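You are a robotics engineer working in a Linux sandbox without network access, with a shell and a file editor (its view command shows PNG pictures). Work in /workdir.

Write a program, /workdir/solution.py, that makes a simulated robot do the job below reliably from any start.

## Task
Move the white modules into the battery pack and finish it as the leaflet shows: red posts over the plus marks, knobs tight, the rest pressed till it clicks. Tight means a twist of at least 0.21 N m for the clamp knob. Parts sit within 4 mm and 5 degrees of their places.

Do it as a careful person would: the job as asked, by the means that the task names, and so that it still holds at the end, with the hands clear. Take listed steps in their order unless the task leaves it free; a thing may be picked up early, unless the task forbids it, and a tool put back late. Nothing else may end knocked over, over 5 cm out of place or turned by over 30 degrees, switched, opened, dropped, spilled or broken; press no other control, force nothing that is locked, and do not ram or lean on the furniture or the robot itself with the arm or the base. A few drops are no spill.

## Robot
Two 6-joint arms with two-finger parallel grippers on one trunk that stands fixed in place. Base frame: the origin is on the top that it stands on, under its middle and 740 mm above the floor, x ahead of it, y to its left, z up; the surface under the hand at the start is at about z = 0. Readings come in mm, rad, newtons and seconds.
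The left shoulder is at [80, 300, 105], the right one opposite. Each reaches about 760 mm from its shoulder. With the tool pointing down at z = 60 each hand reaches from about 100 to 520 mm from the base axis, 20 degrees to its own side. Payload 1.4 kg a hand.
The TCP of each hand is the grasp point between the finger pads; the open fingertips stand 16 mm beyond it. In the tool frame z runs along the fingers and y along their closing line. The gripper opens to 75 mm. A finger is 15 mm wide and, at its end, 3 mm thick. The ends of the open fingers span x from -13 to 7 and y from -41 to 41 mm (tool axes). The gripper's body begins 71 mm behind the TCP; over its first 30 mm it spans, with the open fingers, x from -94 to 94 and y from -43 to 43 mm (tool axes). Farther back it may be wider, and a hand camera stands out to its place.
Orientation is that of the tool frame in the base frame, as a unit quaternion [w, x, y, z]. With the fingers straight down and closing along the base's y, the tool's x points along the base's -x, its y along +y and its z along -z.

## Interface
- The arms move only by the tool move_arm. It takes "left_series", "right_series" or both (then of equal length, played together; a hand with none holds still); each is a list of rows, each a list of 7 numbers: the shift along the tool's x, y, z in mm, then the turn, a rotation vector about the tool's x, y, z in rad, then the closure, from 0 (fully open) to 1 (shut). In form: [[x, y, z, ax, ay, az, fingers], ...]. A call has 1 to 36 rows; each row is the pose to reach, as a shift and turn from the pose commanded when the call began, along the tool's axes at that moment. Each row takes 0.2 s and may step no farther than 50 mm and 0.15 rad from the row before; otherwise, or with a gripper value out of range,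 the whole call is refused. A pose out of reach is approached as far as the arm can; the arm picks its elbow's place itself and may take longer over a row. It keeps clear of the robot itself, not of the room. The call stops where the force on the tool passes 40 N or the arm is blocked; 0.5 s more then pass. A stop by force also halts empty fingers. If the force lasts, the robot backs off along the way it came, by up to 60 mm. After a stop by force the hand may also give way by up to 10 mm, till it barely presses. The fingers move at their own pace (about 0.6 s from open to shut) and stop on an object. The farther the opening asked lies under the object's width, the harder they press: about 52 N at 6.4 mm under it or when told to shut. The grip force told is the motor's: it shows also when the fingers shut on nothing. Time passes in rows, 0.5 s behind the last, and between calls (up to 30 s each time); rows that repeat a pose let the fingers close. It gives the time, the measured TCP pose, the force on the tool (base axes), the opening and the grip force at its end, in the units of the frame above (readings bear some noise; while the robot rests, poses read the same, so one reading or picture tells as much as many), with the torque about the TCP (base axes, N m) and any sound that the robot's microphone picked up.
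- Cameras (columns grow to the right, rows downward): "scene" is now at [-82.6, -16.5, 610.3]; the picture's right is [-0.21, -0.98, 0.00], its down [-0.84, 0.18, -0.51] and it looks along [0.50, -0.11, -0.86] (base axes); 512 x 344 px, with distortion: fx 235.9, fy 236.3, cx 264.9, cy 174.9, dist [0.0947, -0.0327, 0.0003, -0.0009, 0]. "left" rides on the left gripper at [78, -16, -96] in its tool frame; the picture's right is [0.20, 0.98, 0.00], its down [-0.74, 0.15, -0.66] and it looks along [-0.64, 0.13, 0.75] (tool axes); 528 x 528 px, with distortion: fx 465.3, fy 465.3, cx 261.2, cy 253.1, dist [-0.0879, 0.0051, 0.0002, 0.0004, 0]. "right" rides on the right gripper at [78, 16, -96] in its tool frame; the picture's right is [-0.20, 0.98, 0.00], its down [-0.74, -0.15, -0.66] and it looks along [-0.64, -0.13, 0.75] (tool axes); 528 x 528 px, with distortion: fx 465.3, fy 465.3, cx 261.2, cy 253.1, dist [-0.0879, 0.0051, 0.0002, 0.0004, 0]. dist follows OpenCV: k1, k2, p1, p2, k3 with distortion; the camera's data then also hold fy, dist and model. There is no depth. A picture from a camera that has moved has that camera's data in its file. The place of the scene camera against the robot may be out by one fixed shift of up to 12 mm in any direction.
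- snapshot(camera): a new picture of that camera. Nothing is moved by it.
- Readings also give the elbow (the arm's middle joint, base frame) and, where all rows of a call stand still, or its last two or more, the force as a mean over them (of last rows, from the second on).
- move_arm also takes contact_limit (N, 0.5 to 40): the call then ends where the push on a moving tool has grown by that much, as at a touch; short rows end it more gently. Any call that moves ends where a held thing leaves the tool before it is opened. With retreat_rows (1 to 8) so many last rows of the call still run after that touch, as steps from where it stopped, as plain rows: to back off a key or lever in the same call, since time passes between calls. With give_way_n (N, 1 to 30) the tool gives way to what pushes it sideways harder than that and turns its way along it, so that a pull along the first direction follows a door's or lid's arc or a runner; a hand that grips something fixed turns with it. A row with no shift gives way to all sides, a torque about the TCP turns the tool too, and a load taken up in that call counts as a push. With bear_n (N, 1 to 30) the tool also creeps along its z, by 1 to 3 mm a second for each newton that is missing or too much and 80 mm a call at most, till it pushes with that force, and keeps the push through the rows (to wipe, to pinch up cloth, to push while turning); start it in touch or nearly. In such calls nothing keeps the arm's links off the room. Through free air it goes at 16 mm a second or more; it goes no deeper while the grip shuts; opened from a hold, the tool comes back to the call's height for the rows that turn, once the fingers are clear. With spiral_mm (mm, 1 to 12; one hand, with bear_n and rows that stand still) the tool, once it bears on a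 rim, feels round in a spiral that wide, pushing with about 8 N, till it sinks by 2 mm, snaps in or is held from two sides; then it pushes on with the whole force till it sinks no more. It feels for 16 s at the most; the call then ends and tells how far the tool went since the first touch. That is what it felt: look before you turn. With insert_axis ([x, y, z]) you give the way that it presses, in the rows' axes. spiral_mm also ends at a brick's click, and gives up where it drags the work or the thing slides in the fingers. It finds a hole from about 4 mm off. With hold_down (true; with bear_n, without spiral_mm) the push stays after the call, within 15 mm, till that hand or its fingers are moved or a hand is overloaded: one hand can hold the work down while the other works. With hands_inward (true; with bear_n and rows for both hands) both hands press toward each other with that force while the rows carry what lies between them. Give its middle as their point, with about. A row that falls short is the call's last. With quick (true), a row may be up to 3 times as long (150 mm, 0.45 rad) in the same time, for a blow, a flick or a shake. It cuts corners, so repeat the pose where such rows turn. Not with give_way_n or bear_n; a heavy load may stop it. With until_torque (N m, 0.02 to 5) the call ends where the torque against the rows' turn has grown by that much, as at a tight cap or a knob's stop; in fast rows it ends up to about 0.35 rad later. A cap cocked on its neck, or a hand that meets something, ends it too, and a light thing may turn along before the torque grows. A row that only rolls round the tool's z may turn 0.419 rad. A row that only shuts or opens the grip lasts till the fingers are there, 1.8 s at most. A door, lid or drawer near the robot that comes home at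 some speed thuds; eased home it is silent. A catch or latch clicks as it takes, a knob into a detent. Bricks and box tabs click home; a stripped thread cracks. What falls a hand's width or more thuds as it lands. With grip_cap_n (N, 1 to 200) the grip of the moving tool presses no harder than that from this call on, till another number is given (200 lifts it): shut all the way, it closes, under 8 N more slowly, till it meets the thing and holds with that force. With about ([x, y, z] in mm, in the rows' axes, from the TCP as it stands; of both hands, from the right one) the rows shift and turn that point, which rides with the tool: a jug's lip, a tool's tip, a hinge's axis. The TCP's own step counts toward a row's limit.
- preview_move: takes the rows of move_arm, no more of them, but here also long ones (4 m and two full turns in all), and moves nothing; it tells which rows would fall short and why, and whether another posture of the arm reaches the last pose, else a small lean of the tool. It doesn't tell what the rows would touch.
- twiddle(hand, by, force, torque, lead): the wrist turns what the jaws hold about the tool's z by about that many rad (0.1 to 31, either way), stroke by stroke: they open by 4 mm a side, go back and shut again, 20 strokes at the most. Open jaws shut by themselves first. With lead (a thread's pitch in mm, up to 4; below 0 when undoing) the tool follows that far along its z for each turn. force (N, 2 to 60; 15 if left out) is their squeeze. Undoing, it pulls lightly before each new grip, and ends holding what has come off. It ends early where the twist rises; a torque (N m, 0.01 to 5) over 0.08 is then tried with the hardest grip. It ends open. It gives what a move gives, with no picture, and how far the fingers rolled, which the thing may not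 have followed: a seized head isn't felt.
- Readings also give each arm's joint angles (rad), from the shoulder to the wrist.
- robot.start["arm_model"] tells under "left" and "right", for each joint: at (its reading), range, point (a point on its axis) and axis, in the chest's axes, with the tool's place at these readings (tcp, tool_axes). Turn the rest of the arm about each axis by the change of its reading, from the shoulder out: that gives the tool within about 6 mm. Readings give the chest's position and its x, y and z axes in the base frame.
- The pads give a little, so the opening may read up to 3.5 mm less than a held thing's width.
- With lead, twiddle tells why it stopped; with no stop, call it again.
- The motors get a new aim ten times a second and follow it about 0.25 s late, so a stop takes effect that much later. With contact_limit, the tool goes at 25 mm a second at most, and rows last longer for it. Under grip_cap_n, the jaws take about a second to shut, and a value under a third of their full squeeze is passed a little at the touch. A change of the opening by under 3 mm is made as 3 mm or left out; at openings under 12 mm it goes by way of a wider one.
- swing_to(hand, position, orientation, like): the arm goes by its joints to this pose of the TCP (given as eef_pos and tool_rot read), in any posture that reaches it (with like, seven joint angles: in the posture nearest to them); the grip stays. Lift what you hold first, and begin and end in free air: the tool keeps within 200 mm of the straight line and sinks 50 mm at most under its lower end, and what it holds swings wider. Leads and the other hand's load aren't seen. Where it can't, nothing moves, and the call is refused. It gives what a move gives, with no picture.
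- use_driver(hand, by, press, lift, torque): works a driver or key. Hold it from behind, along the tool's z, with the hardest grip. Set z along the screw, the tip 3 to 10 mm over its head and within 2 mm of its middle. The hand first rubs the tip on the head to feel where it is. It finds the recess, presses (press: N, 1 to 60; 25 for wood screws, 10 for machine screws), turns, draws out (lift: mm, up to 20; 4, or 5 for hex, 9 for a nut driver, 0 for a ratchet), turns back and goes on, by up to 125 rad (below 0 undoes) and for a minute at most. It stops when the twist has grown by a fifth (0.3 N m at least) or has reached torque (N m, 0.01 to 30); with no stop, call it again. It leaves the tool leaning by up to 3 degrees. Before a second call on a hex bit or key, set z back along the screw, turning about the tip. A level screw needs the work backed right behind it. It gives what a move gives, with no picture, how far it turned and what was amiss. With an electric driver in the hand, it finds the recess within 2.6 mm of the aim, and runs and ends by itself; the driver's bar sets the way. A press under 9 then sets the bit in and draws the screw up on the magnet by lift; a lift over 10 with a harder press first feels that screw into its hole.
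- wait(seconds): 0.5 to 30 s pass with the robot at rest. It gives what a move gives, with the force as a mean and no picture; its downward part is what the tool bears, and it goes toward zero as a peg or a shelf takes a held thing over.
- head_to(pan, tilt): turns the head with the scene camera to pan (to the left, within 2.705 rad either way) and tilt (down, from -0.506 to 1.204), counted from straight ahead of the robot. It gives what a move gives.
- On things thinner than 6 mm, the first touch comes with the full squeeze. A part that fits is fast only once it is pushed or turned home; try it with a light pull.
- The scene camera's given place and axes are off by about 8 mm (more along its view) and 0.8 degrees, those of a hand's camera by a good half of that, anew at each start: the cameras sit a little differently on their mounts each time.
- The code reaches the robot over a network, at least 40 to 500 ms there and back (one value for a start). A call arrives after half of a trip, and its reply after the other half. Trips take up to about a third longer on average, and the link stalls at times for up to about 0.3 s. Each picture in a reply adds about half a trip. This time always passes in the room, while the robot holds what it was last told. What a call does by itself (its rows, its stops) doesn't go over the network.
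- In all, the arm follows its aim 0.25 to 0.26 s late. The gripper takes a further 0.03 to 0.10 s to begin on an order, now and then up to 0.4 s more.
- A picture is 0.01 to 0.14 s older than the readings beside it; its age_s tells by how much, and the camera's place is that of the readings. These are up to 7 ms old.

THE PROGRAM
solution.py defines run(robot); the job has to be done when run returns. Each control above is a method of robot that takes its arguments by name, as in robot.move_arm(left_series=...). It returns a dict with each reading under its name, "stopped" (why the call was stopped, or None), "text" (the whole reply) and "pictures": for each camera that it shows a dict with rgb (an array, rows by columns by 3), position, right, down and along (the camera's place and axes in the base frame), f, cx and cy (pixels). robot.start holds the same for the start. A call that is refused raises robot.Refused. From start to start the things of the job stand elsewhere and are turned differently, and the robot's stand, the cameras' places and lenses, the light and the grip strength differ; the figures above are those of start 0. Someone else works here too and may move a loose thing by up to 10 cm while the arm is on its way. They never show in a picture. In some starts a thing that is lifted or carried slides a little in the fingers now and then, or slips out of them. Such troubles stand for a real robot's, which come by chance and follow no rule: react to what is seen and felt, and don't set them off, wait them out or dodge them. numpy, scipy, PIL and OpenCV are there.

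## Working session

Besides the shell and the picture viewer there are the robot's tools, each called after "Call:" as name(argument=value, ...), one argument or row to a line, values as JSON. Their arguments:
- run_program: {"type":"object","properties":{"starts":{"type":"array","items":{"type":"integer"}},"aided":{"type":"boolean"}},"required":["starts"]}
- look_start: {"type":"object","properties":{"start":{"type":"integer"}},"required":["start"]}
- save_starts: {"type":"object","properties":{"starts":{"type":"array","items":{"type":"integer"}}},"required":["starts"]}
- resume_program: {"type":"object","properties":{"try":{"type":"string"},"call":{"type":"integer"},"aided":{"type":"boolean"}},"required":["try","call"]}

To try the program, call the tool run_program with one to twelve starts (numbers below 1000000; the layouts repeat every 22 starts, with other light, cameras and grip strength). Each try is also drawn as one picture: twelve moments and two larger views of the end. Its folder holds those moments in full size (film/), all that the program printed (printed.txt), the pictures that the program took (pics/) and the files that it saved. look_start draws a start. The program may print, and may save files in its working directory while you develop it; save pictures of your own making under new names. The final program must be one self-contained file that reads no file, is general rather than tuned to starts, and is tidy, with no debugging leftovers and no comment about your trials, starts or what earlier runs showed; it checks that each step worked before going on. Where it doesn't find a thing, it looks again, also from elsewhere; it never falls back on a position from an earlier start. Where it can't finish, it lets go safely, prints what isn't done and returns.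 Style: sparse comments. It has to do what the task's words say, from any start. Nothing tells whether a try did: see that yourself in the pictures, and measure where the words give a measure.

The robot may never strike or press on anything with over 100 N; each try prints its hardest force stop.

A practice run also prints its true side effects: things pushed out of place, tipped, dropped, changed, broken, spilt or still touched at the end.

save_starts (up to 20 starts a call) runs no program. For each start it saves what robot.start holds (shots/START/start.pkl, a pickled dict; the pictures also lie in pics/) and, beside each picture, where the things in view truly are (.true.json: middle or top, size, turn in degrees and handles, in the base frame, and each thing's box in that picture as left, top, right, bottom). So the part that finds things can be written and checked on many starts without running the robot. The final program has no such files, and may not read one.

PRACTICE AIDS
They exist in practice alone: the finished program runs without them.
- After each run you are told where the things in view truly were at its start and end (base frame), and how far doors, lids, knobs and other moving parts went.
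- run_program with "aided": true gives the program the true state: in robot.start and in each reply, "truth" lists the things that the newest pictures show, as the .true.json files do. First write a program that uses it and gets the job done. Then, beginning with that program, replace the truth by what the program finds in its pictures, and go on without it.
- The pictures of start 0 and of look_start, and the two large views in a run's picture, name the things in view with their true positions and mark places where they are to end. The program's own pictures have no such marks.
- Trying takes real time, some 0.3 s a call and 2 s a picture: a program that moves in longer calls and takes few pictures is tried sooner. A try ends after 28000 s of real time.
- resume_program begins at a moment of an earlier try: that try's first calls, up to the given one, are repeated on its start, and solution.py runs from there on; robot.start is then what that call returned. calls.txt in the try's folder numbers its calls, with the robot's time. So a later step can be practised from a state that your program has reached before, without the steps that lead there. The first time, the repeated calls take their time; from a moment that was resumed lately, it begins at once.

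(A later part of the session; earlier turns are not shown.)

```bash
cd /workdir && cat dev.py fitgeo.py src/x_explore.py src/x_run.py t6.py
```

```text
import json,glob,pickle,os,sys,time
for f in sorted(glob.glob('/workdir/src/[a-w]_*.py')):
    exec(compile(open(f).read(),f,'exec'))
np.set_printoptions(precision=2,suppress=True,linewidth=170)
def loadpic(path):
    p=json.load(open(path[:-4]+'.json'))
    p['rgb']=cv2.imread(path)[:,:,::-1].copy()
    for k in ('position','right','down','along','dist'): p[k]=np.array(p[k],float)
    return p
exec(open('dev.py').read())
def twist(x): return pose(x[:3],rot(x[3:]))
def draw(view,items,scale=1):
    im=np.clip(view.rgb,0,255).astype(np.uint8)[:,:,::-1].copy()
    im=cv2.resize(im,None,fx=scale,fy=scale,interpolation=cv2.INTER_CUBIC)
    for uv,w in items:
        for p,a in zip(uv,w):
            cv2.circle(im,(int((p[0]+0.5)*scale*16-8),int((p[1]+0.5)*scale*16-8)),12,(0,255,0) if a>0.4 else (255,0,255),-1,cv2.LINE_AA,4)
    return im
def coarse(view,cam,scene,index,R=60,rolls=(-4,-2,0,2,4)):
    E=Edges(view,cam,scene,index,step=6,most=300,border=30)
    best=(-1,None)
    Q=apply(inv(cam)@scene[index][1],E.points)
    g=np.arange(-R,R+1,4.0)/view.f[0]
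    V=np.array([(a,b,c*DEG) for a in g for b in g for c in rolls])
    Rs=Rotation.from_rotvec(V).as_matrix()
    uv=view.project(np.einsum('gij,nj->ngi',Rs,Q))
    sc=E.agreement(view,uv,3.5)
    k=sc.argmax()
    return cam@pose((0,0,0),Rs[k].T),sc[k]
def refine(view,cam,scene,index,sched=((14,6),(8,3),(4,1.2),(3,0.7)),prior=(10,0.08)):
    "camera pose against one shape"
    for reach,sig in sched:
        E=Edges(view,cam,scene,index)
        if len(E)<10: return cam,E,np.zeros(len(E)),None
        E.search(view,reach)
        for it in range(4):
            Q,r,w=E.errors(view,inv(cam)@scene[index][1],sig*(1.5 if it==0 else 1))
            J=E.jacobian(view,Q)
            H=J.T@(J*w[:,None])/sig**2+np.diag([1/prior[0]**2]*3+[1/prior[1]**2]*3)*10
            x=np.linalg.solve(H,J.T@(w*r)/sig**2)
            cam=cam@inv(twist(x))
    return cam,E,w,r
def fit_params(build,p,free,obs,rounds=3,sched=((5,2),(4,1.2),(3,0.8)),sd=2.0,others=lambda o:[]):
    "obs: dicts with view, cam, T; moves cam and p"
    for reach,sig in sched:
        sh=build(p)
        dC=[]
        for k in free:
            q=dict(p);q[k]+=0.01;dC.append((build(q).corners-sh.corners)/0.01)
        dC=np.array(dC)
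        Es=[]
        for o in obs:
            E=Edges(o['view'],o['cam'],[(sh,o['T'])]+o.get('others',[]),0,step=3,most=1500).search(o['view'],reach)
            a,b=sh.edges[E.edge,0],sh.edges[E.edge,1]
            E.dP=dC[:,a]*(1-E.t)[None,:,None]+dC[:,b]*E.t[None,:,None]; Es.append(E)
        tot=np.zeros(len(free))
        for it in range(rounds):
            H=np.eye(len(free))/sd**2*10;g=-tot/sd**2*10;keep=[]
            for o,E in zip(obs,Es):
                M=inv(o['cam'])@o['T']
                Q,r,w=E.errors(o['view'],M,sig);J=E.jacobian(o['view'],Q)
                Jp=np.einsum('ni,pni->np',J[:,:3]@M[:3,:3],E.dP)
                w=w/sig**2;pr=o.get('prior',(10,0.08))
                A=J.T@(J*w[:,None])+np.diag([1/pr[0]**2]*3+[1/pr[1]**2]*3)*10;B=J.T@(Jp*w[:,None]);Ai=np.linalg.inv(A);bc=J.T@(w*r)
                if 'anchor' in o:
                    D=inv(o['cam'])@o['anchor'];bc=bc-np.concatenate([D[:3,3]/pr[0]**2,rotvec(D[:3,:3])/pr[1]**2])*10
                H+=Jp.T@(Jp*w[:,None])-B.T@Ai@B;g+=Jp.T@(w*r)-B.T@Ai@bc;keep.append((Ai,B,bc))
                o['E'],o['w'],o['r']=E,w*sig**2,r
            dp=np.linalg.solve(H,g);tot+=dp
            for o,E,(Ai,B,bc) in zip(obs,Es,keep):
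                o['cam']=o['cam']@inv(twist(Ai@(bc-B@dp)));E.points=E.points+np.einsum('p,pni->ni',dp,E.dP)
        for k,d in zip(free,tot): p[k]+=d
    s=np.sqrt(np.diag(np.linalg.inv(H)))
    print(' '.join(f'{k}={p[k]:.2f}({e:.2f})' for k,e in zip(free,s)))
    print('inlier',np.mean([o['w'].mean() for o in obs]),'rms',np.mean([np.sqrt((o['w']*o['r']**2).sum()/o['w'].sum()) for o in obs]))
    return p
def show(obs,out,cols=3,scale=1,half=None):
    ims=[]
    for o in obs:
        v=o['view'];uv=v.project(apply(inv(o['cam'])@o['T'],o['E'].points))
        if half:
            s=int(260/half);im=draw(v,[(uv,o['w'])],s);c=((uv.min(0)+uv.max(0))/2*s).astype(int)
            im=cv2.copyMakeBorder(im,260,260,260,260,cv2.BORDER_CONSTANT)[c[1]:c[1]+520,c[0]:c[0]+520]
        else: im=draw(v,[(uv,o['w'])],scale)
        ims.append(im[::-1,::-1])
    while len(ims)%cols: ims.append(np.zeros_like(ims[0]))
    cv2.imwrite(out,np.vstack([np.hstack(ims[i:i+cols]) for i in range(0,len(ims),cols)]))
CAM0 = {"left": pose((78.3,-16.2,-95.4), np.array([[0.203,-0.738,-0.643],[0.979,0.152,0.134],[0,-0.657,0.754]])),
       "right": pose((78.2,16.3,-98.0), np.array([[-0.203,-0.738,-0.643],[0.979,-0.152,-0.134],[0,-0.657,0.754]]))}
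for h in HANDS:
    u,_,vt=np.linalg.svd(CAM0[h][:3,:3]);CAM0[h][:3,:3]=u@vt
def reading(r,h): return pose(r[h+'_eef_pos'],from_quat(r[h+'_tool_rot']))
import os, sys, time, pickle
CAM = {"left": pose((78.3,-16.2,-95.4), np.array([[0.203,-0.738,-0.643],[0.979,0.152,0.134],[0,-0.657,0.754]])),
       "right": pose((78.2,16.3,-98.0), np.array([[-0.203,-0.738,-0.643],[0.979,-0.152,-0.134],[0,-0.657,0.754]]))}
def view_pose(hand, target, dist, yaw, lean, uv=(0,-0.1)):
    R = down(yaw, lean)
    C = pose((0,0,0),R) @ CAM[hand]
    d = C[:3,:3] @ unit((uv[0],uv[1],1))
    return pose(np.asarray(target,float) - d*dist - C[:3,3], R)
def swing(robot, hand, T):
    q,m = ik(hand,T)
    try:
        r = robot.swing_to(hand=hand, position=[float(v) for v in T[:3,3]], orientation=to_quat(T[:3,:3]), like=joints_as_read(hand,q))
    except robot.Refused as e:
        print('refused', e, m); return None
    Tm = pose(r[hand+'_eef_pos'], from_quat(r[hand+'_tool_rot']))
    print('swing',hand,'margin %.2f'%m,T[:3,3].round(1),(Tm[:3,3]-T[:3,3]).round(1),(rotvec(Tm[:3,:3]@T[:3,:3].T)/DEG).round(2),r['stopped'],r['t'])
    return r
def cur(r,hand): return pose(r[hand+'_eef_pos'], from_quat(r[hand+'_tool_rot']))
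def shots(robot,hand,lst,safe=None):
    for (tg,dist,yaw,lean,uv) in lst:
        T=view_pose(hand,tg,dist,yaw,lean,uv)
        q,m=ik(hand,T)
        if robot is None:
            print(hand,tg,T[:3,3].round(),'%.2f'%m); continue
        if m<0: continue
        if swing(robot,hand,T):
            robot.wait(seconds=0.5)
            robot.snapshot(camera=hand)
def feasible(hand,T,about=None,m0=0.06):
    about = T[:3,3] if about is None else np.asarray(about,float)
    d = about-arm_foot(hand); axis=unit((d[1],-d[0],0))
    for a in sorted(np.arange(-0.5,1.3,0.04),key=abs):
        M=pose(about,rot(axis*a))@pose(-about)@T
        if ik(hand,M)[1]>m0: return M
    return None
class Arm:
    def __init__(s,robot,hand):
        s.robot,s.hand=robot,hand; s.r=robot.start; s.cmd=cur(robot.start,hand); s.grip=0.0
    def follow(s,poses,**kw):
        for i in range(0,len(poses),36):
            rows=[]
            for T in poses[i:i+36]:
                D=inv(s.cmd)@T
                rows.append([float(v) for v in (*D[:3,3],*rotvec(D[:3,:3]),s.grip)])
            s.r=s.robot.move_arm(**{s.hand+'_series':rows},**kw)
            s.cmd=poses[i:i+36][-1]
            for k in s.r:
                if 'out of reach' in k: print(k,s.r[k])
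            if s.r['stopped']:
                print('STOP',s.r['stopped']); s.cmd=cur(s.r,s.hand); return False
        return True
    def line(s,A,B,step=35,turn=0.12):
        n=max(1,int(math.ceil(max(np.linalg.norm(A[:3,3]-B[:3,3])/step,angle_between(A,B)/turn))))
        return [blend(A,B,(i+1)/n) for i in range(n)]
    def arc(s,A,B):
        qa,qb=ik(s.hand,A)[0],ik(s.hand,B)[0]
        out=[A]
        for t in np.linspace(0,1,201)[1:]:
            T=fk(s.hand,qa+t*(qb-qa))
            if t==1 or np.linalg.norm(T[:3,3]-out[-1][:3,3])>35 or angle_between(T,out[-1])>0.11: out.append(T)
        return out[1:]
    def hop(s,T,z=190):
        A=feasible(s.hand,shifted(s.cmd,(0,0,max(0,z-s.cmd[2,3]))))
        B=feasible(s.hand,shifted(T,(0,0,max(0,z-T[2,3]))))
        return s.follow(s.line(s.cmd,A)+s.arc(A,B)+s.line(B,T,25)+[T,T])
def shots(arm,lst,hand=None):
    hand=hand or arm.hand
    for (tg,dist,yaw,lean,uv) in lst:
        T=feasible(hand,view_pose(hand,tg,dist,yaw,lean,uv),tg)
        if arm is None:
            print(hand,tg,None if T is None else (T[:3,3].round(),T[:3,2].round(2))); continue
        if T is None: continue
        arm.hop(T)
        Tm=cur(arm.r,hand)
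        print(tg,(Tm[:3,3]-T[:3,3]).round(1),(rotvec(Tm[:3,:3]@T[:3,:3].T)/DEG).round(2),arm.r['t'])
        arm.robot.snapshot(camera=hand)
class Log:
    def __init__(s,robot):
        s.robot=robot; s.calls=[]; s.start=robot.start; s.Refused=robot.Refused; s.note=None
    def __getattr__(s,name):
        def f(**kw):
            r=getattr(s.robot,name)(**kw)
            s.calls.append((name,kw,r,s.note)); return r
        return f
    def save(s): pickle.dump((s.start,s.calls),open('log.pkl','wb'))
def run(robot):
    robot=Log(robot)
    A={h:Arm(robot,h) for h in HANDS}
    def snap(h,tag):
        r=robot.wait(seconds=0.5)
        robot.note=(tag,{k:A[k].cmd.copy() for k in HANDS},{k:r for k in HANDS}); robot.snapshot(camera=h); robot.note=None
    L,R=A['left'],A['right']
    R.hop(view_pose('right',(250,130,210),270,math.pi/2,0.85,(0,-0.15)))
    for yaw,g in ((0,0),(0,1),(-math.pi/2,0),(-math.pi/2,1),(-2.6,0),(-0.8,0)):
        L.grip=g; L.hop(pose((250,130,150),down(yaw))); snap('right','cross')
    R.hop(view_pose('right',(250,130,290),360,math.pi/2,0.95,(0,-0.15)))
    for yaw,g in ((0,0),(-math.pi/2,0),(-2.6,0),(1.0,0)):
        L.grip=g; L.hop(pose((250,130,130),down(yaw))); snap('right','cross')
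    snap('scene','head')
    robot.save()
exec(open('fitgeo.py').read())
p=dict(yc=-24,zf=6,z0=0,zt=84,pitch=66,my=36,ml=11,mw=2.75,wy=58.5,wo=65.5,wz=24,wb=2.5,wx=146,ex=139.5,eo=146.5,ez=34,ey=58.5,eb=2.5,nx=7.25,ny=48.4,nz=24,nb=2.5,sx=160,sr=6,sz=66,pr=3,
 ax=-74,ay=-94,ahx=27,ahy=10,aw=4.5,az=18,bx=72,by=-94,bhx=21.4,bhy=12.4,bw=5,bz=18,lx=35,ly=-90,lh=9,px=176,py=90)
def chassis(p):
    g=type('P',(),p)
    S=[box(0,g.yc,g.px,g.py,g.z0,g.zf,'steel')]
    for s in (-1,1):
        S.append(Solid([oblong(-g.wx,g.wx,*sorted((s*(g.wy+i),s*g.wo)),z) for z,i in ((g.zf,0),(g.wz-g.wb,0),(g.wz,g.wb))],'dark'))
        S.append(Solid([oblong(*sorted((s*(g.ex+i),s*g.eo)),-g.ey,g.ey,z) for z,i in ((g.zf,0),(g.ez-g.eb,0),(g.ez,g.eb))],'dark'))
        S+=[turned(s*g.sx,0,((g.sr,g.zf),(g.sr,g.sz)),'shiny'),turned(s*g.sx,0,((g.pr,g.sz),(g.pr,g.zt-1),(g.pr-1,g.zt)),'shiny')]
        for k in range(-2,3):
            S.append(Solid([oblong(k*g.pitch-g.nx+i,k*g.pitch+g.nx-i,*sorted((s*(g.ny+i),s*(g.wy+0.5))),z) for z,i in ((g.zf,0),(g.nz-g.nb,0),(g.nz,g.nb))],'dark'))
        for k in range(4):
            x=(k-1.5)*g.pitch;plus=(k%2==0)==(s>0)
            S.append(mark(x,s*g.my,g.ml,g.mw,g.zf,'red' if plus else 'dark'))
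            if plus: S.append(mark(x,s*g.my,g.mw,g.ml,g.zf,'red'))
    S+=socket(g.ax,g.ay,g.ahx,g.ahy,g.aw,g.zf,g.az,'dark')+socket(g.bx,g.by,g.bhx,g.bhy,g.bw,g.zf,g.bz,'orange')
    return Shape(S)
mounts=pickle.load(open('mounts.pkl','rb'))
obs=[]
sh=chassis(p)
for s in (3,5,10,17):
    st,calls=pickle.load(open(f'runs/005_start{s}/log.pkl','rb'))
    t=[t for t in st['truth'] if t['name']=='pack chassis'][0]
    T=flat(*t['centre'][:2],t['yaw']*DEG)@pose((0,24,0))
    for n,kw,r,note in calls:
        if note and note[0]=='chassis':
            h=kw['camera'];tb=table_colour(st['pictures'][h]['rgb'])[0]
            v=View(r['pictures'][h],tb);rd=reading(note[2][h],h)
            M=mounts[s,h];cam=rd@M;gs=gripper_shape(75)
            t0=time.time()
            cam,sc=coarse(v,cam,[(sh,T),(gs,rd)],0,R=48);t1=time.time()
            for sched in (((14,6),(8,3)),((6,2),(4,1.2))):
                cam,E,w,res=refine(v,cam,[(sh,T),(gs,cam@inv(M))],0,sched)
            v.maps={};v.hue=v.hue.astype(np.float16);v.sat=v.sat.astype(np.float16)
            obs.append(dict(view=v,cam=cam,T=T,others=[(gs,cam@inv(M))],E=E,w=w,s=s,h=h,rd=rd,r_=note[2][h],cmd=note[1][h],M=M,sc=sc,told=v.told))
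            if len(obs)%3!=1: obs[-1]['view']=None;obs[-1]['pic']=r['pictures'][h];obs[-1]['tb']=tb
use=[o for o in obs if o['view'] is not None and o['w'].mean()>0.5]
free=[k for k in p if k not in('lx','ly','lh','wb','eb','nb','zf','pitch')]
fit_params(chassis,p,free,use,sched=((7,3),(5,2),(4,1.2),(3,0.8)))
fit_params(chassis,p,free+['wb','eb','nb'],use,sched=((3,1.0),(3,0.7),(3,0.7)))
show(use[2::10][:2],'v/m.png',2,1.5)
sh=chassis(p)
for o in obs:
    v=o['view'] or View(o['pic'],o['tb'])
    o['cam'],E,w,res=refine(v,o['cam'],[(sh,o['T'])]+o['others'],0,((8,3),(4,1.2),(3,0.7)))
    o['q']=w.mean();o['n']=len(w)
pickle.dump([{k:o[k] for k in ('cam','T','s','h','rd','r_','cmd','M','q','n','told')} for o in obs],open('kin.pkl','wb'))
print(np.sort([o['q'] for o in obs])[::8])
```

```bash
cd /workdir && cat mont.py crop.py t5.py t8.py && ls runs/004_start0 runs/004_start0/pics | head -120 && ls shots/3 shots/3/*
```

```text
import sys,cv2,numpy as np,os
# usage: mont.py out cols scale rot files...
out,cols,scale,rot=sys.argv[1],int(sys.argv[2]),float(sys.argv[3]),int(sys.argv[4])
ims=[]
for f in sys.argv[5:]:
    im=cv2.imread(f)
    if rot and im.shape[0]==im.shape[1]: im=im[::-1,::-1].copy()
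    im=cv2.resize(im,None,fx=scale,fy=scale,interpolation=cv2.INTER_CUBIC if scale>1 else cv2.INTER_AREA)
    cv2.putText(im,os.path.basename(f)[:-4],(3,14),0,0.5,(0,255,255),1)
    ims.append(im)
H=max(i.shape[0] for i in ims);W=max(i.shape[1] for i in ims)
ims=[cv2.copyMakeBorder(i,0,H-i.shape[0],0,W-i.shape[1],cv2.BORDER_CONSTANT) for i in ims]
while len(ims)%cols: ims.append(np.zeros_like(ims[0]))
cv2.imwrite(out,np.vstack([np.hstack(ims[i:i+cols]) for i in range(0,len(ims),cols)]))
import sys,cv2,numpy as np
# crop.py out cols size spec... ; spec = file:cx:cy:half (in the upright picture)
out,cols,size=sys.argv[1],int(sys.argv[2]),int(sys.argv[3])
ims=[]
for s in sys.argv[4:]:
    f,cx,cy,h=s.split(':');cx,cy,h=int(cx),int(cy),int(h)
    im=cv2.imread(f)
    if im.shape[0]==im.shape[1]: im=im[::-1,::-1]
    im=cv2.copyMakeBorder(np.ascontiguousarray(im),h,h,h,h,cv2.BORDER_CONSTANT)[cy:cy+2*h,cx:cx+2*h]
    im=(255*(im/255.)**0.7).astype(np.uint8)
    ims.append(cv2.resize(im,(size,size),interpolation=cv2.INTER_CUBIC))
while len(ims)%cols: ims.append(np.zeros_like(ims[0]))
cv2.imwrite(out,np.vstack([np.hstack(ims[i:i+cols]) for i in range(0,len(ims),cols)]))
exec(open('fitgeo.py').read())
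p=dict(zt=16,x0t=-9.5,x1t=1.5,tt=2.4,zk=-10.5,x0k=-20,x1k=1.5,tk=7,ik=0.2,zs=-52,x0s=-45,x1s=4.5,ts=22,is_=3,it=0.0,c=1.0)
def finger(p,gap):
    out=[]
    for s in (-1,1):
        def ring(z,x0,x1,i,t):
            ys=sorted((s*(gap/2+i),s*(gap/2+t)));return oblong(x0,x1,*ys,z)
        T=ring(p['zt'],p['x0t'],p['x1t'],p['it'],p['tt']);K=ring(p['zk'],p['x0k'],p['x1k'],p['ik'],p['tk']);S=ring(p['zs'],p['x0s'],p['x1s'],p['is_'],p['ts'])
        out+=[Solid([K,T],'dark',rims=False,ribs=False),Solid([S,K],'dark',rims=False,ribs=False)]
    return Shape(out)
G=[]
for s in (3,5,10,17):
    st,calls=pickle.load(open(f'runs/005_start{s}/log.pkl','rb'))
    for h in HANDS:
        tb=table_colour(st['pictures'][h]['rgb'])[0]
        G.append(dict(h=h,s=s,cam=CAM0[h].copy(),pics=[(View(r['pictures'][h],tb),note[2][h][h+'_finger_gap']) for n,kw,r,note in calls if note and note[0]=='finger' and kw['camera']==h][:5]))
for s in range(20):
    if s in (3,5,10,17): continue
    d=pickle.load(open(f'shots/{s}/start.pkl','rb'))
    for h in HANDS: G.append(dict(h=h,s=s,cam=CAM0[h].copy(),pics=[(View(d['pictures'][h]),75.0)]))
UP=pose((0,0,5000))
def edges(v,cam,sh,**k):
    E=Edges(v,UP@cam,[(sh,UP)],0,**k)
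    m=(E.points[:,2]>-42)&E.telling
    for a in ('edge','t','uv','normal','points','left','right','telling'): setattr(E,a,getattr(E,a)[m])
    return E
for g in G:
    v,gap=g['pics'][0];E=edges(v,g['cam'],finger(p,gap))
    D=np.array([(a,b,c) for a in range(-9,10) for b in range(-9,10) for c in range(-9,10)],float)
    Q=apply(inv(g['cam']),E.points[::2])[:,None]+D[None]
    uv=v.project(Q);n=E.normal[::2][:,None]*np.where(E.left[::2]==COLOUR_NAMES.index('dark'),1,-1)[:,None,None]
    sc=np.tanh((lookup(v.light,uv+3*n)-lookup(v.light,uv-3*n))*3).mean(0)
    g['cam']=g['cam']@pose(-D[sc.argmax()])
free=[k for k in p if k not in('c','zs','it','zt')]
for reach,sig in ((10,5),(6,3),(4,1.5),(3,1),(3,0.8),(3,0.8)):
  for it in range(2):
    H=np.eye(len(free))/25;gv=np.zeros(len(free));keep=[];cache={}
    for g in G:
        A=np.diag([1/2.6**2]*3+[1/0.005**2]*3);D=inv(g['cam'])@CAM0[g['h']];bc=-A@np.r_[D[:3,3],rotvec(D[:3,:3])];B=np.zeros((6,len(free)));g['o']=[]
        for v,gap in g['pics']:
            if gap not in cache:
                sh=finger(p,gap);cache[gap]=sh,np.array([(finger({**p,k:p[k]+0.01},gap).corners-sh.corners)/0.01 for k in free])
            sh,dC=cache[gap]
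            E=edges(v,g['cam'],sh).search(v,reach);a,b=sh.edges[E.edge,0],sh.edges[E.edge,1]
            dP=dC[:,a]*(1-E.t)[None,:,None]+dC[:,b]*E.t[None,:,None]
            M=inv(g['cam']);Q,r,w=E.errors(v,M,sig);J=E.jacobian(v,Q);Jp=np.einsum('ni,pni->np',J[:,:3]@M[:3,:3],dP)
            g['o'].append(dict(view=v,cam=g['cam'],T=np.eye(4),E=E,w=w,r=r));w=w/sig**2/20
            A=A+J.T@(J*w[:,None]);B+=J.T@(Jp*w[:,None]);bc=bc+J.T@(w*r);H+=Jp.T@(Jp*w[:,None]);gv+=Jp.T@(w*r)
        Ai=np.linalg.inv(A);H-=B.T@Ai@B;gv-=B.T@Ai@bc;keep.append((Ai,B,bc))
    dp=np.linalg.solve(H,gv)
    for g,(Ai,B,bc) in zip(G,keep): g['cam']=g['cam']@inv(twist(Ai@(bc-B@dp)))
    for k,d in zip(free,dp): p[k]+=d
print({k:round(float(v),2) for k,v in p.items()})
R=[]
for g in G:
    o=g['o'][0];R.append(np.r_[g['cam'][:3,3]-CAM0[g['h']][:3,3],rotvec(g['cam'][:3,:3]@CAM0[g['h']][:3,:3].T)/DEG,o['w'].mean(),np.sqrt((o['w']*o['r']**2).sum()/o['w'].sum())])
R=np.array(R);print(R[:8]);print(R[::2].mean(0),R[1::2].mean(0),R.std(0),np.abs(R).max(0))
pickle.dump({(g['s'],g['h']):g['cam'] for g in G},open('mounts.pkl','wb'))
show([G[0]['o'][0],G[0]['o'][2],G[3]['o'][4],G[9]['o'][0],G[12]['o'][0],G[17]['o'][0]],'v/m.png')
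exec(open('fitgeo.py').read())
from scipy.optimize import least_squares
K=pickle.load(open('kin.pkl','rb'))
MASS=[(1,(0,0,132),1.47),(2,(-54,0,121),0.98),(3,(-40,0,55),0.47),(4,(0,0,35),0.4),(5,(5,0,85),0.65)]
def gravity(h,q):
    F=chain(h,q);ax=[2,1,1,1,0,2];tau=np.zeros(6)
    for k,c,m in MASS:
        p=apply(F[k],c)
        for j in range(k+1): tau[j]+=np.cross(p-F[j][:3,3],(0,0,-9.81*m))@F[j][:3,ax[j]]/1000
    return tau
for o in K:
    o['cam']=shifted(o['cam'],(0,0,4));o['tool']=o['cam']@inv(o['M']);o['q6']=ik(o['h'],o['rd'])[0];o['qc']=ik(o['h'],o['cmd'])[0];o['g']=gravity(o['h'],o['q6'])
    o['sg']=np.tanh((o['qc']-o['q6'])/0.003)
def links(h,q,L):
    F=chain(h,q);T=F[-1].copy()
    for k in range(6): T[:3,3]+=F[k][:3,:3]@L[3*k:3*k+3]
    return T
def model(o,x,use):
    h=o['h'];i=0;P={}
    for n,k in (('off',6),('base',6),('tool',6),('flex',6),('play',6),('gain',6),('len',18),('ecc',12),('gs',6)):
        P[n]=x[i:i+k] if n in use else np.zeros(k);i+=k*(n in use)
    q=o['q6']
    q=q+DEG*(P['off']+P['flex']*o['g']+P['play']*o['sg']+P['gain']*q+P['ecc'][:6]*np.sin(q)+P['ecc'][6:]*np.cos(q)+P['gs']*np.tanh(o['g']/0.1))
    f=arm_foot(h)
    return pose(f+P['base'][:3],rot(P['base'][3:]*DEG))@pose(-f)@links(h,q,P['len'])@pose(P['tool'][:3],rot(P['tool'][3:]*DEG))
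N=dict(off=6,base=6,tool=6,flex=6,play=6,gain=6,len=18,ecc=12,gs=6)

SD=dict(off=[2]*6,base=[3,3,3,1,1,1],tool=[0.5,0.5,0.5,0.3,0.3,0.3],flex=[0.01,0.15,0.2,0.7,0.7,0.1],play=[0.3]*6,gain=[0.5]*6,len=[1]*18,ecc=[0.3]*12,gs=[0.3]*6)
def solve(O,use):
    def f(x):
        r=[]
        for o in O:
            T=model(o,x,use);r+=[*(o['tool'][:3,3]-T[:3,3]),*(rotvec(o['tool'][:3,:3]@T[:3,:3].T)/DEG*4)]
        return np.array(r)
    sd=np.concatenate([SD[u] for u in N if u in use]);n=len(sd);x=np.zeros(n)
    for it in range(2):
        r=f(x);J=np.array([(r-f(x+1e-3*e))/1e-3 for e in np.eye(n)]).T;w=np.ones(len(r));d=np.zeros(n)
        for k in range(5):
            d=np.linalg.solve(J.T@(J*w[:,None])/0.4**2+np.diag(1/sd**2),J.T@(w*r)/0.4**2-x/sd**2)
            w=1/(1+((r-J@d)/1.2)**2)
        x=x+d
    r=f(x).reshape(-1,6);r[:,3:]/=4
    return x,r
if __name__=='__main__':
  B=('off','base','tool')
  for use in (('off','base'),B,B+('flex',),B+('flex','play'),B+('flex','gain'),B+('flex','len'),B+('flex','ecc'),B+('flex','gs'),tuple(N)):
    allr=[];xs=[]
    for s in (3,5,10,17):
      for h in HANDS:
        x,r=solve([o for o in K if o['s']==s and o['h']==h],use);allr.append(r);xs.append(x)
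    r=np.vstack(allr);print(use,np.sqrt((r**2).mean(0)),np.median(np.abs(r),0)*1.48)
    if use==B+('flex','play'): print(np.array(xs))
runs/004_start0:
calls.txt
film
film.png
pics
printed.txt
solution.py

runs/004_start0/pics:
000_left.json
000_left.png
000_right.json
000_right.png
000_scene.json
000_scene.png
003_right.json
003_right.png
005_right.json
005_right.png
008_right.json
008_right.png
010_right.json
010_right.png
013_right.json
013_right.png
015_right.json
015_right.png
018_right.json
018_right.png
020_right.json
020_right.png
023_right.json
023_right.png
025_right.json
025_right.png
028_right.json
028_right.png
031_right.json
031_right.png
033_right.json
033_right.png
036_right.json
036_right.png
038_right.json
038_right.png
041_right.json
041_right.png
044_right.json
044_right.png
046_right.json
046_right.png
049_right.json
049_right.png
051_right.json
051_right.png
055_right.json
055_right.png
057_right.json
057_right.png
060_right.json
060_right.png
063_right.json
063_right.png
066_right.json
066_right.png
068_right.json
068_right.png
071_right.json
071_right.png
073_right.json
073_right.png
077_left.json
077_left.png
080_left.json
080_left.png
082_left.json
082_left.png
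085_left.json
085_left.png
087_left.json
087_left.png
090_left.json
090_left.png
092_left.json
092_left.png
095_left.json
095_left.png
097_left.json
097_left.png
100_left.json
100_left.png
102_left.json
102_left.png
105_left.json
105_left.png
107_left.json
107_left.png
109_left.json
109_left.png
shots/3/start.pkl

shots/3:
pics
start.pkl

shots/3/pics:
000_left.json
000_left.png
000_left.true.json
000_right.json
000_right.png
000_right.true.json
000_scene.json
000_scene.png
000_scene.true.json
```

View /workdir/start0/pics/000_scene.png

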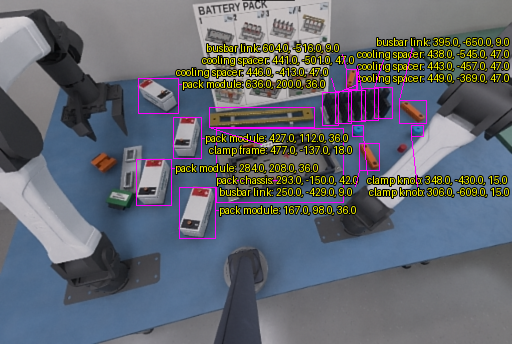

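```bash
cd /workdir && P=runs/004_start0/pics && python mont.py v/m.png 3 1 1 $P/077_left.png $P/080_left.png $P/082_left.png $P/085_left.png $P/087_left.png $P/090_left.png && python mont.py v/m2.png 3 1 1 $P/092_left.png $P/095_left.png $P/097_left.png $P/100_left.png $P/102_left.png $P/105_left.png; cat shots/3/pics/000_scene.true.json | python -c "
import json,sys
d=json.load(sys.stdin)
for t in d if isinstance(d,list) else d.get('things',d): print(t)"
```

```text
{'name': 'pack chassis', 'centre': [330.0, 54.0, 42.0], 'size': [352.0, 180.0, 84.0], 'yaw': -92.0, 'tilt': 0, 'foot_top_z': [0.0, 84.0], 'box': [191, 150, 313, 216]}
{'name': 'pack module', 'centre': [249.0, 310.0, 36.0], 'size': [50.0, 116.0, 72.0], 'yaw': -99.0, 'tilt': 0, 'foot_top_z': [0.0, 72.0], 'box': [138, 171, 182, 220]}
{'name': 'pack module', 'centre': [302.0, 388.0, 36.0], 'size': [50.0, 116.0, 72.0], 'yaw': -91.0, 'tilt': 0, 'foot_top_z': [0.0, 72.0], 'box': [125, 155, 160, 199]}
{'name': 'pack module', 'centre': [450.0, 296.0, 36.0], 'size': [50.0, 116.0, 72.0], 'yaw': -73.0, 'tilt': 0, 'foot_top_z': [0.0, 72.0], 'box': [176, 123, 197, 162]}
{'name': 'pack module', 'centre': [434.0, 390.0, 36.0], 'size': [50.0, 116.0, 72.0], 'yaw': -90.0, 'tilt': 0, 'foot_top_z': [0.0, 72.0], 'box': [138, 125, 173, 164]}
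{'name': 'cooling spacer', 'centre': [449.0, -170.0, 47.0], 'size': [13.0, 95.0, 81.0], 'yaw': -89.0, 'tilt': 0, 'foot_top_z': [6.0, 87.0], 'box': [324, 135, 335, 168]}
{'name': 'cooling spacer', 'centre': [451.0, -214.0, 47.0], 'size': [13.0, 95.0, 81.0], 'yaw': -89.0, 'tilt': 0, 'foot_top_z': [6.0, 87.0], 'box': [336, 135, 350, 169]}
{'name': 'cooling spacer', 'centre': [452.0, -258.0, 47.0], 'size': [13.0, 95.0, 81.0], 'yaw': -89.0, 'tilt': 0, 'foot_top_z': [6.0, 87.0], 'box': [350, 136, 365, 169]}
{'name': 'cooling spacer', 'centre': [453.0, -302.0, 47.0], 'size': [13.0, 95.0, 81.0], 'yaw': -89.0, 'tilt': 0, 'foot_top_z': [6.0, 87.0], 'box': [363, 139, 381, 170]}
{'name': 'cooling spacer', 'centre': [454.0, -346.0, 47.0], 'size': [13.0, 95.0, 81.0], 'yaw': -89.0, 'tilt': 0, 'foot_top_z': [6.0, 87.0], 'box': [377, 137, 396, 171]}
{'name': 'clamp frame', 'centre': [488.0, 63.0, 18.0], 'size': [352.0, 54.0, 8.0], 'yaw': -92.0, 'tilt': 0, 'foot_top_z': [14.0, 22.0], 'box': [205, 130, 309, 153]}
{'name': 'clamp knob', 'centre': [130.0, -46.0, 15.0], 'size': [30.0, 29.0, 30.0], 'yaw': -159.0, 'tilt': 0, 'foot_top_z': [0.0, 30.0], 'box': [280, 241, 292, 254]}
{'name': 'clamp knob', 'centre': [549.0, -230.0, 15.0], 'size': [30.0, 29.0, 30.0], 'yaw': -10.0, 'tilt': 0, 'foot_top_z': [0.0, 30.0], 'box': [338, 128, 348, 138]}
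{'name': 'busbar link', 'centre': [368.0, -340.0, 9.0], 'size': [88.0, 20.0, 18.0], 'yaw': -101.0, 'tilt': 0, 'foot_top_z': [0.0, 18.0], 'box': [369, 173, 403, 189]}
{'name': 'busbar link', 'centre': [587.0, -388.0, 9.0], 'size': [88.0, 20.0, 18.0], 'yaw': 56.0, 'tilt': 0, 'foot_top_z': [0.0, 18.0], 'box': [375, 122, 398, 139]}
{'name': 'busbar link', 'centre': [191.0, -180.0, 9.0], 'size': [88.0, 20.0, 18.0], 'yaw': 160.0, 'tilt': 0, 'foot_top_z': [0.0, 18.0], 'box': [328, 215, 346, 249]}
```

View /workdir/v/m.png

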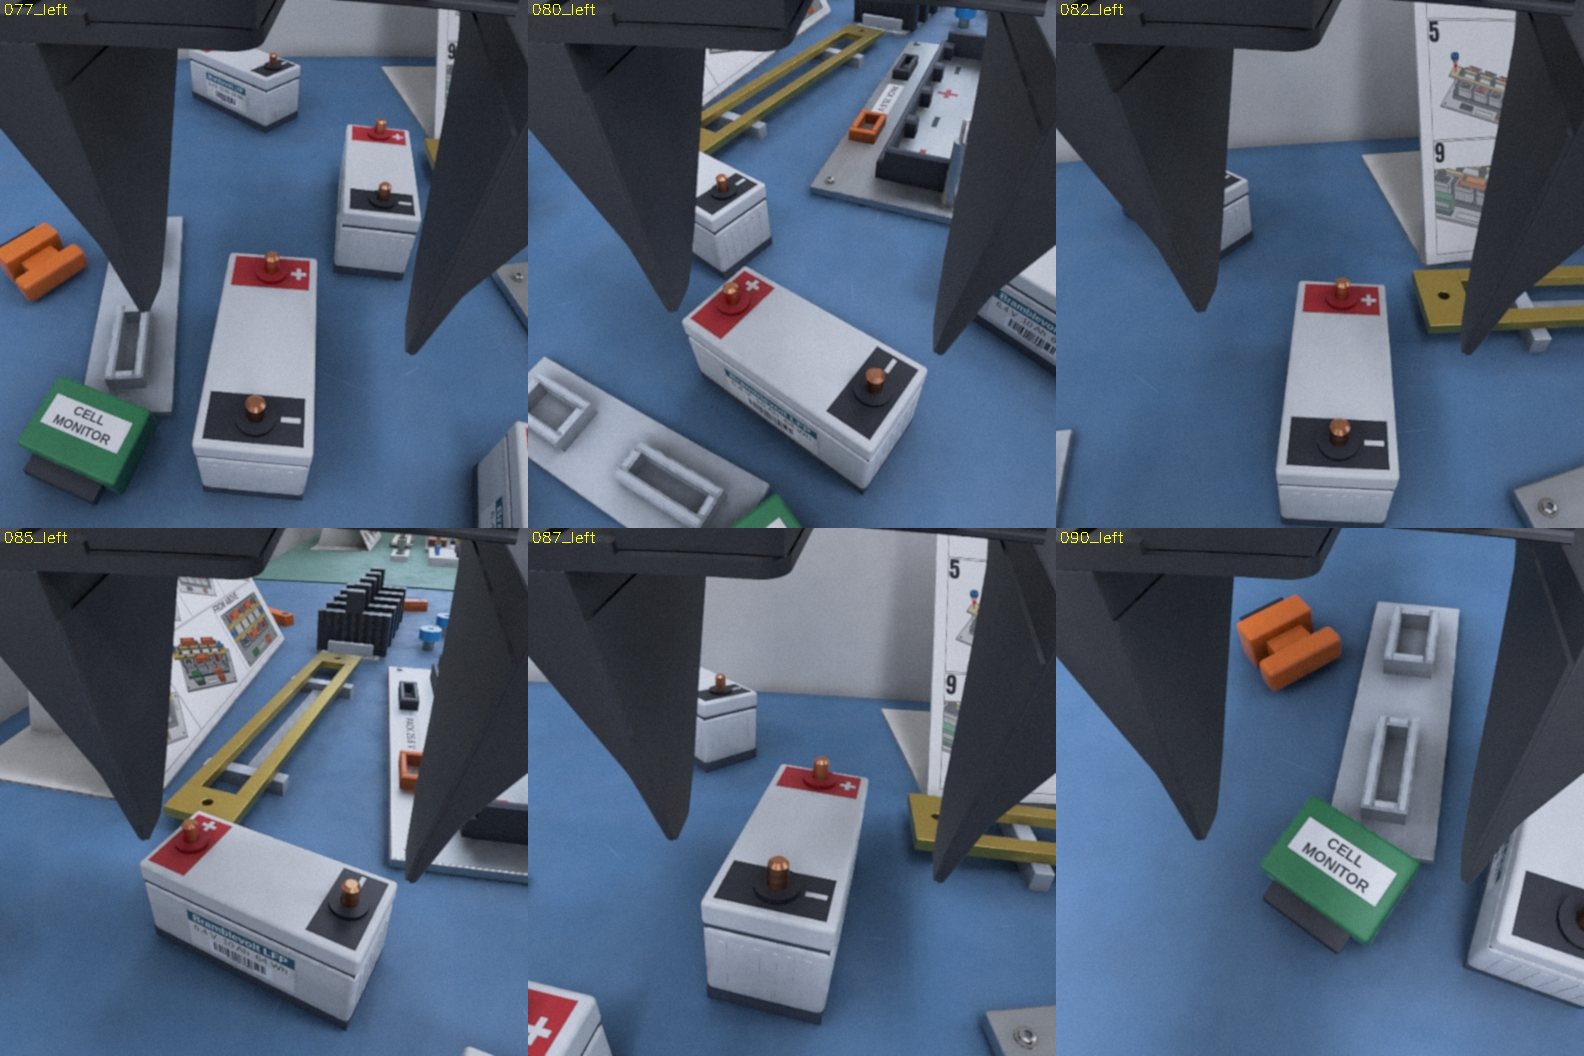

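View /workdir/v/m2.png

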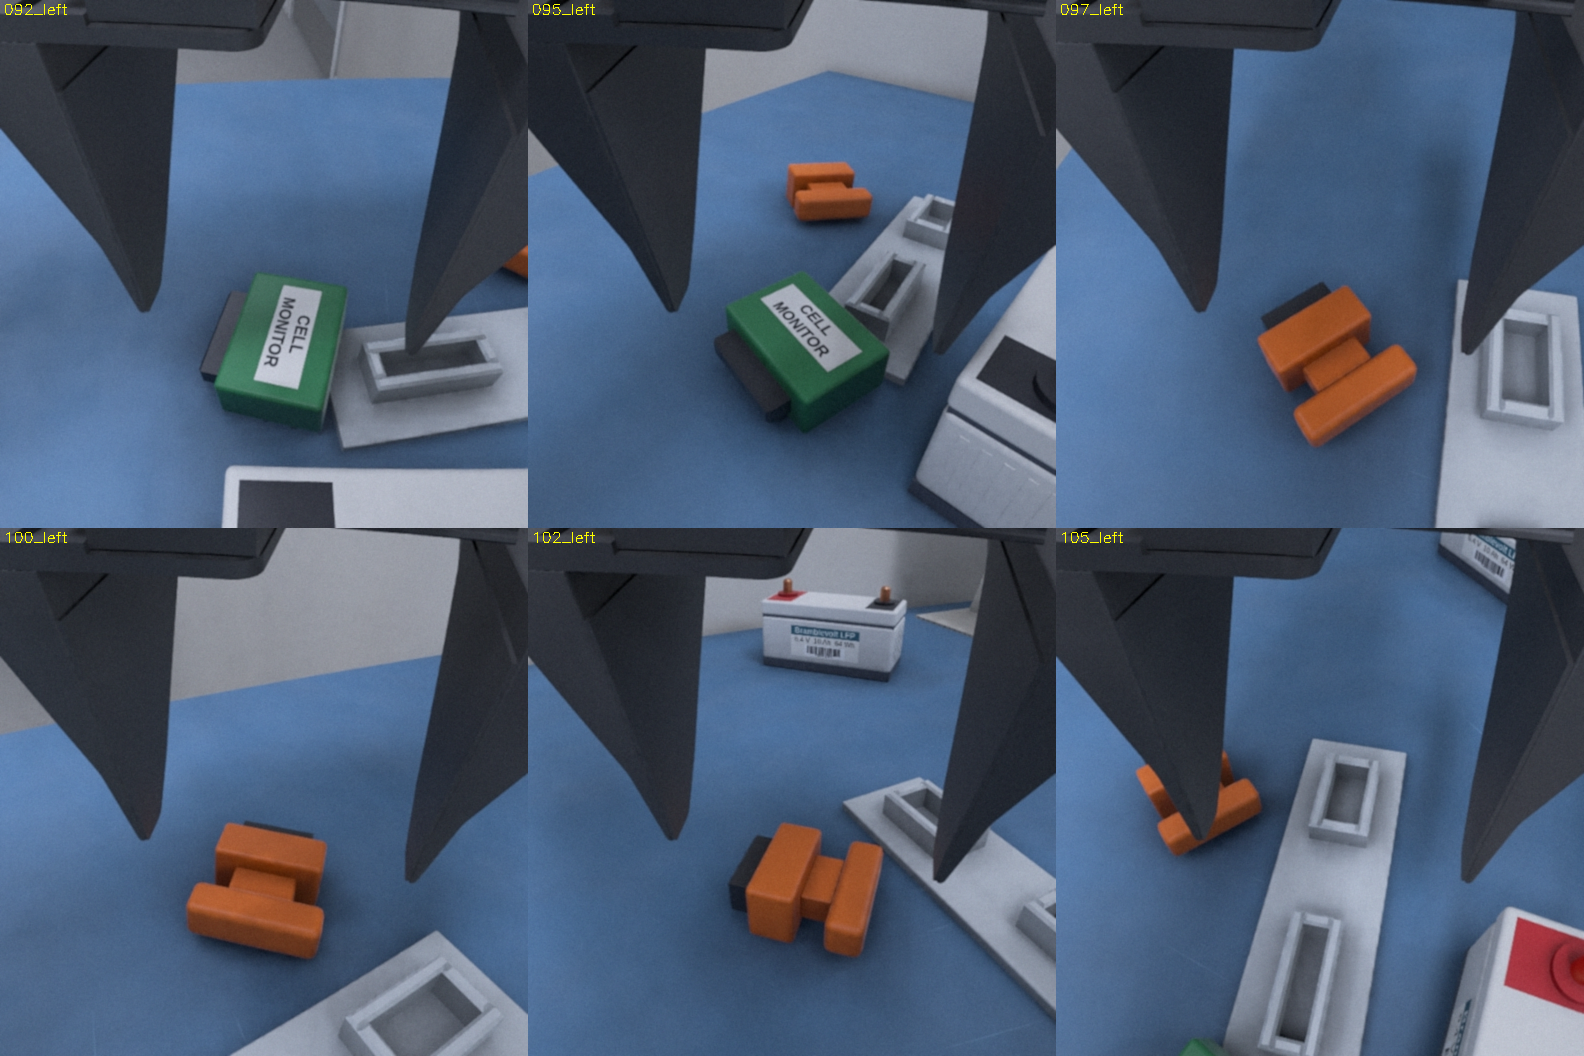

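```bash
cd /workdir && P=runs/004_start0/pics && python mont.py v/m.png 3 1 1 $P/018_right.png $P/020_right.png $P/023_right.png $P/025_right.png $P/028_right.png $P/031_right.png && python mont.py v/m2.png 3 1 1 $P/033_right.png $P/036_right.png $P/038_right.png $P/041_right.png $P/068_right.png $P/071_right.png; python - <<'E'
import pickle
for s in (3,5,10,17):
    st,calls=pickle.load(open(f'/workdir/runs/005_start{s}/log.pkl','rb'))
    names={}
    for t in st['truth']: names.setdefault(t['name'],t)
    for n,kw,r,note in calls:
        for t in r.get('truth',[]): names.setdefault(t['name'],t)
    print(s,list(names))
for t in names.values(): print(t)
E
```

```text
3 ['pack chassis', 'pack module', 'cooling spacer', 'clamp frame', 'clamp knob', 'busbar link']
5 ['pack chassis', 'pack module', 'cooling spacer', 'clamp frame', 'clamp knob', 'busbar link', 'terminal cap']
10 ['pack chassis', 'pack module', 'cooling spacer', 'clamp frame', 'clamp knob', 'busbar link', 'terminal cap', 'cell monitor']
17 ['pack chassis', 'pack module', 'cooling spacer', 'clamp frame', 'clamp knob', 'busbar link', 'terminal cap']
{'name': 'pack chassis', 'centre': [310.0, 48.0, 42.0], 'size': [352.0, 180.0, 84.0], 'yaw': -92.0, 'tilt': 0, 'foot_top_z': [0.0, 84.0]}
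{'name': 'pack module', 'centre': [274.0, 302.0, 36.0], 'size': [50.0, 116.0, 72.0], 'yaw': 87.0, 'tilt': 0, 'foot_top_z': [0.0, 72.0]}
{'name': 'cooling spacer', 'centre': [481.0, -185.0, 47.0], 'size': [13.0, 95.0, 81.0], 'yaw': -89.0, 'tilt': 0, 'foot_top_z': [6.0, 87.0]}
{'name': 'clamp frame', 'centre': [507.0, 34.0, 18.0], 'size': [352.0, 54.0, 8.0], 'yaw': -94.0, 'tilt': 0, 'foot_top_z': [14.0, 22.0]}
{'name': 'clamp knob', 'centre': [275.0, -199.0, 15.0], 'size': [30.0, 29.0, 30.0], 'yaw': -110.0, 'tilt': 0, 'foot_top_z': [0.0, 30.0]}
{'name': 'busbar link', 'centre': [137.0, -49.0, 9.0], 'size': [88.0, 20.0, 18.0], 'yaw': -60.0, 'tilt': 0, 'foot_top_z': [0.0, 18.0]}
{'name': 'terminal cap', 'centre': [359.0, -275.0, 11.0], 'size': [20.0, 20.0, 21.0], 'yaw': -110.0, 'tilt': 0, 'foot_top_z': [0.0, 21.0]}
```

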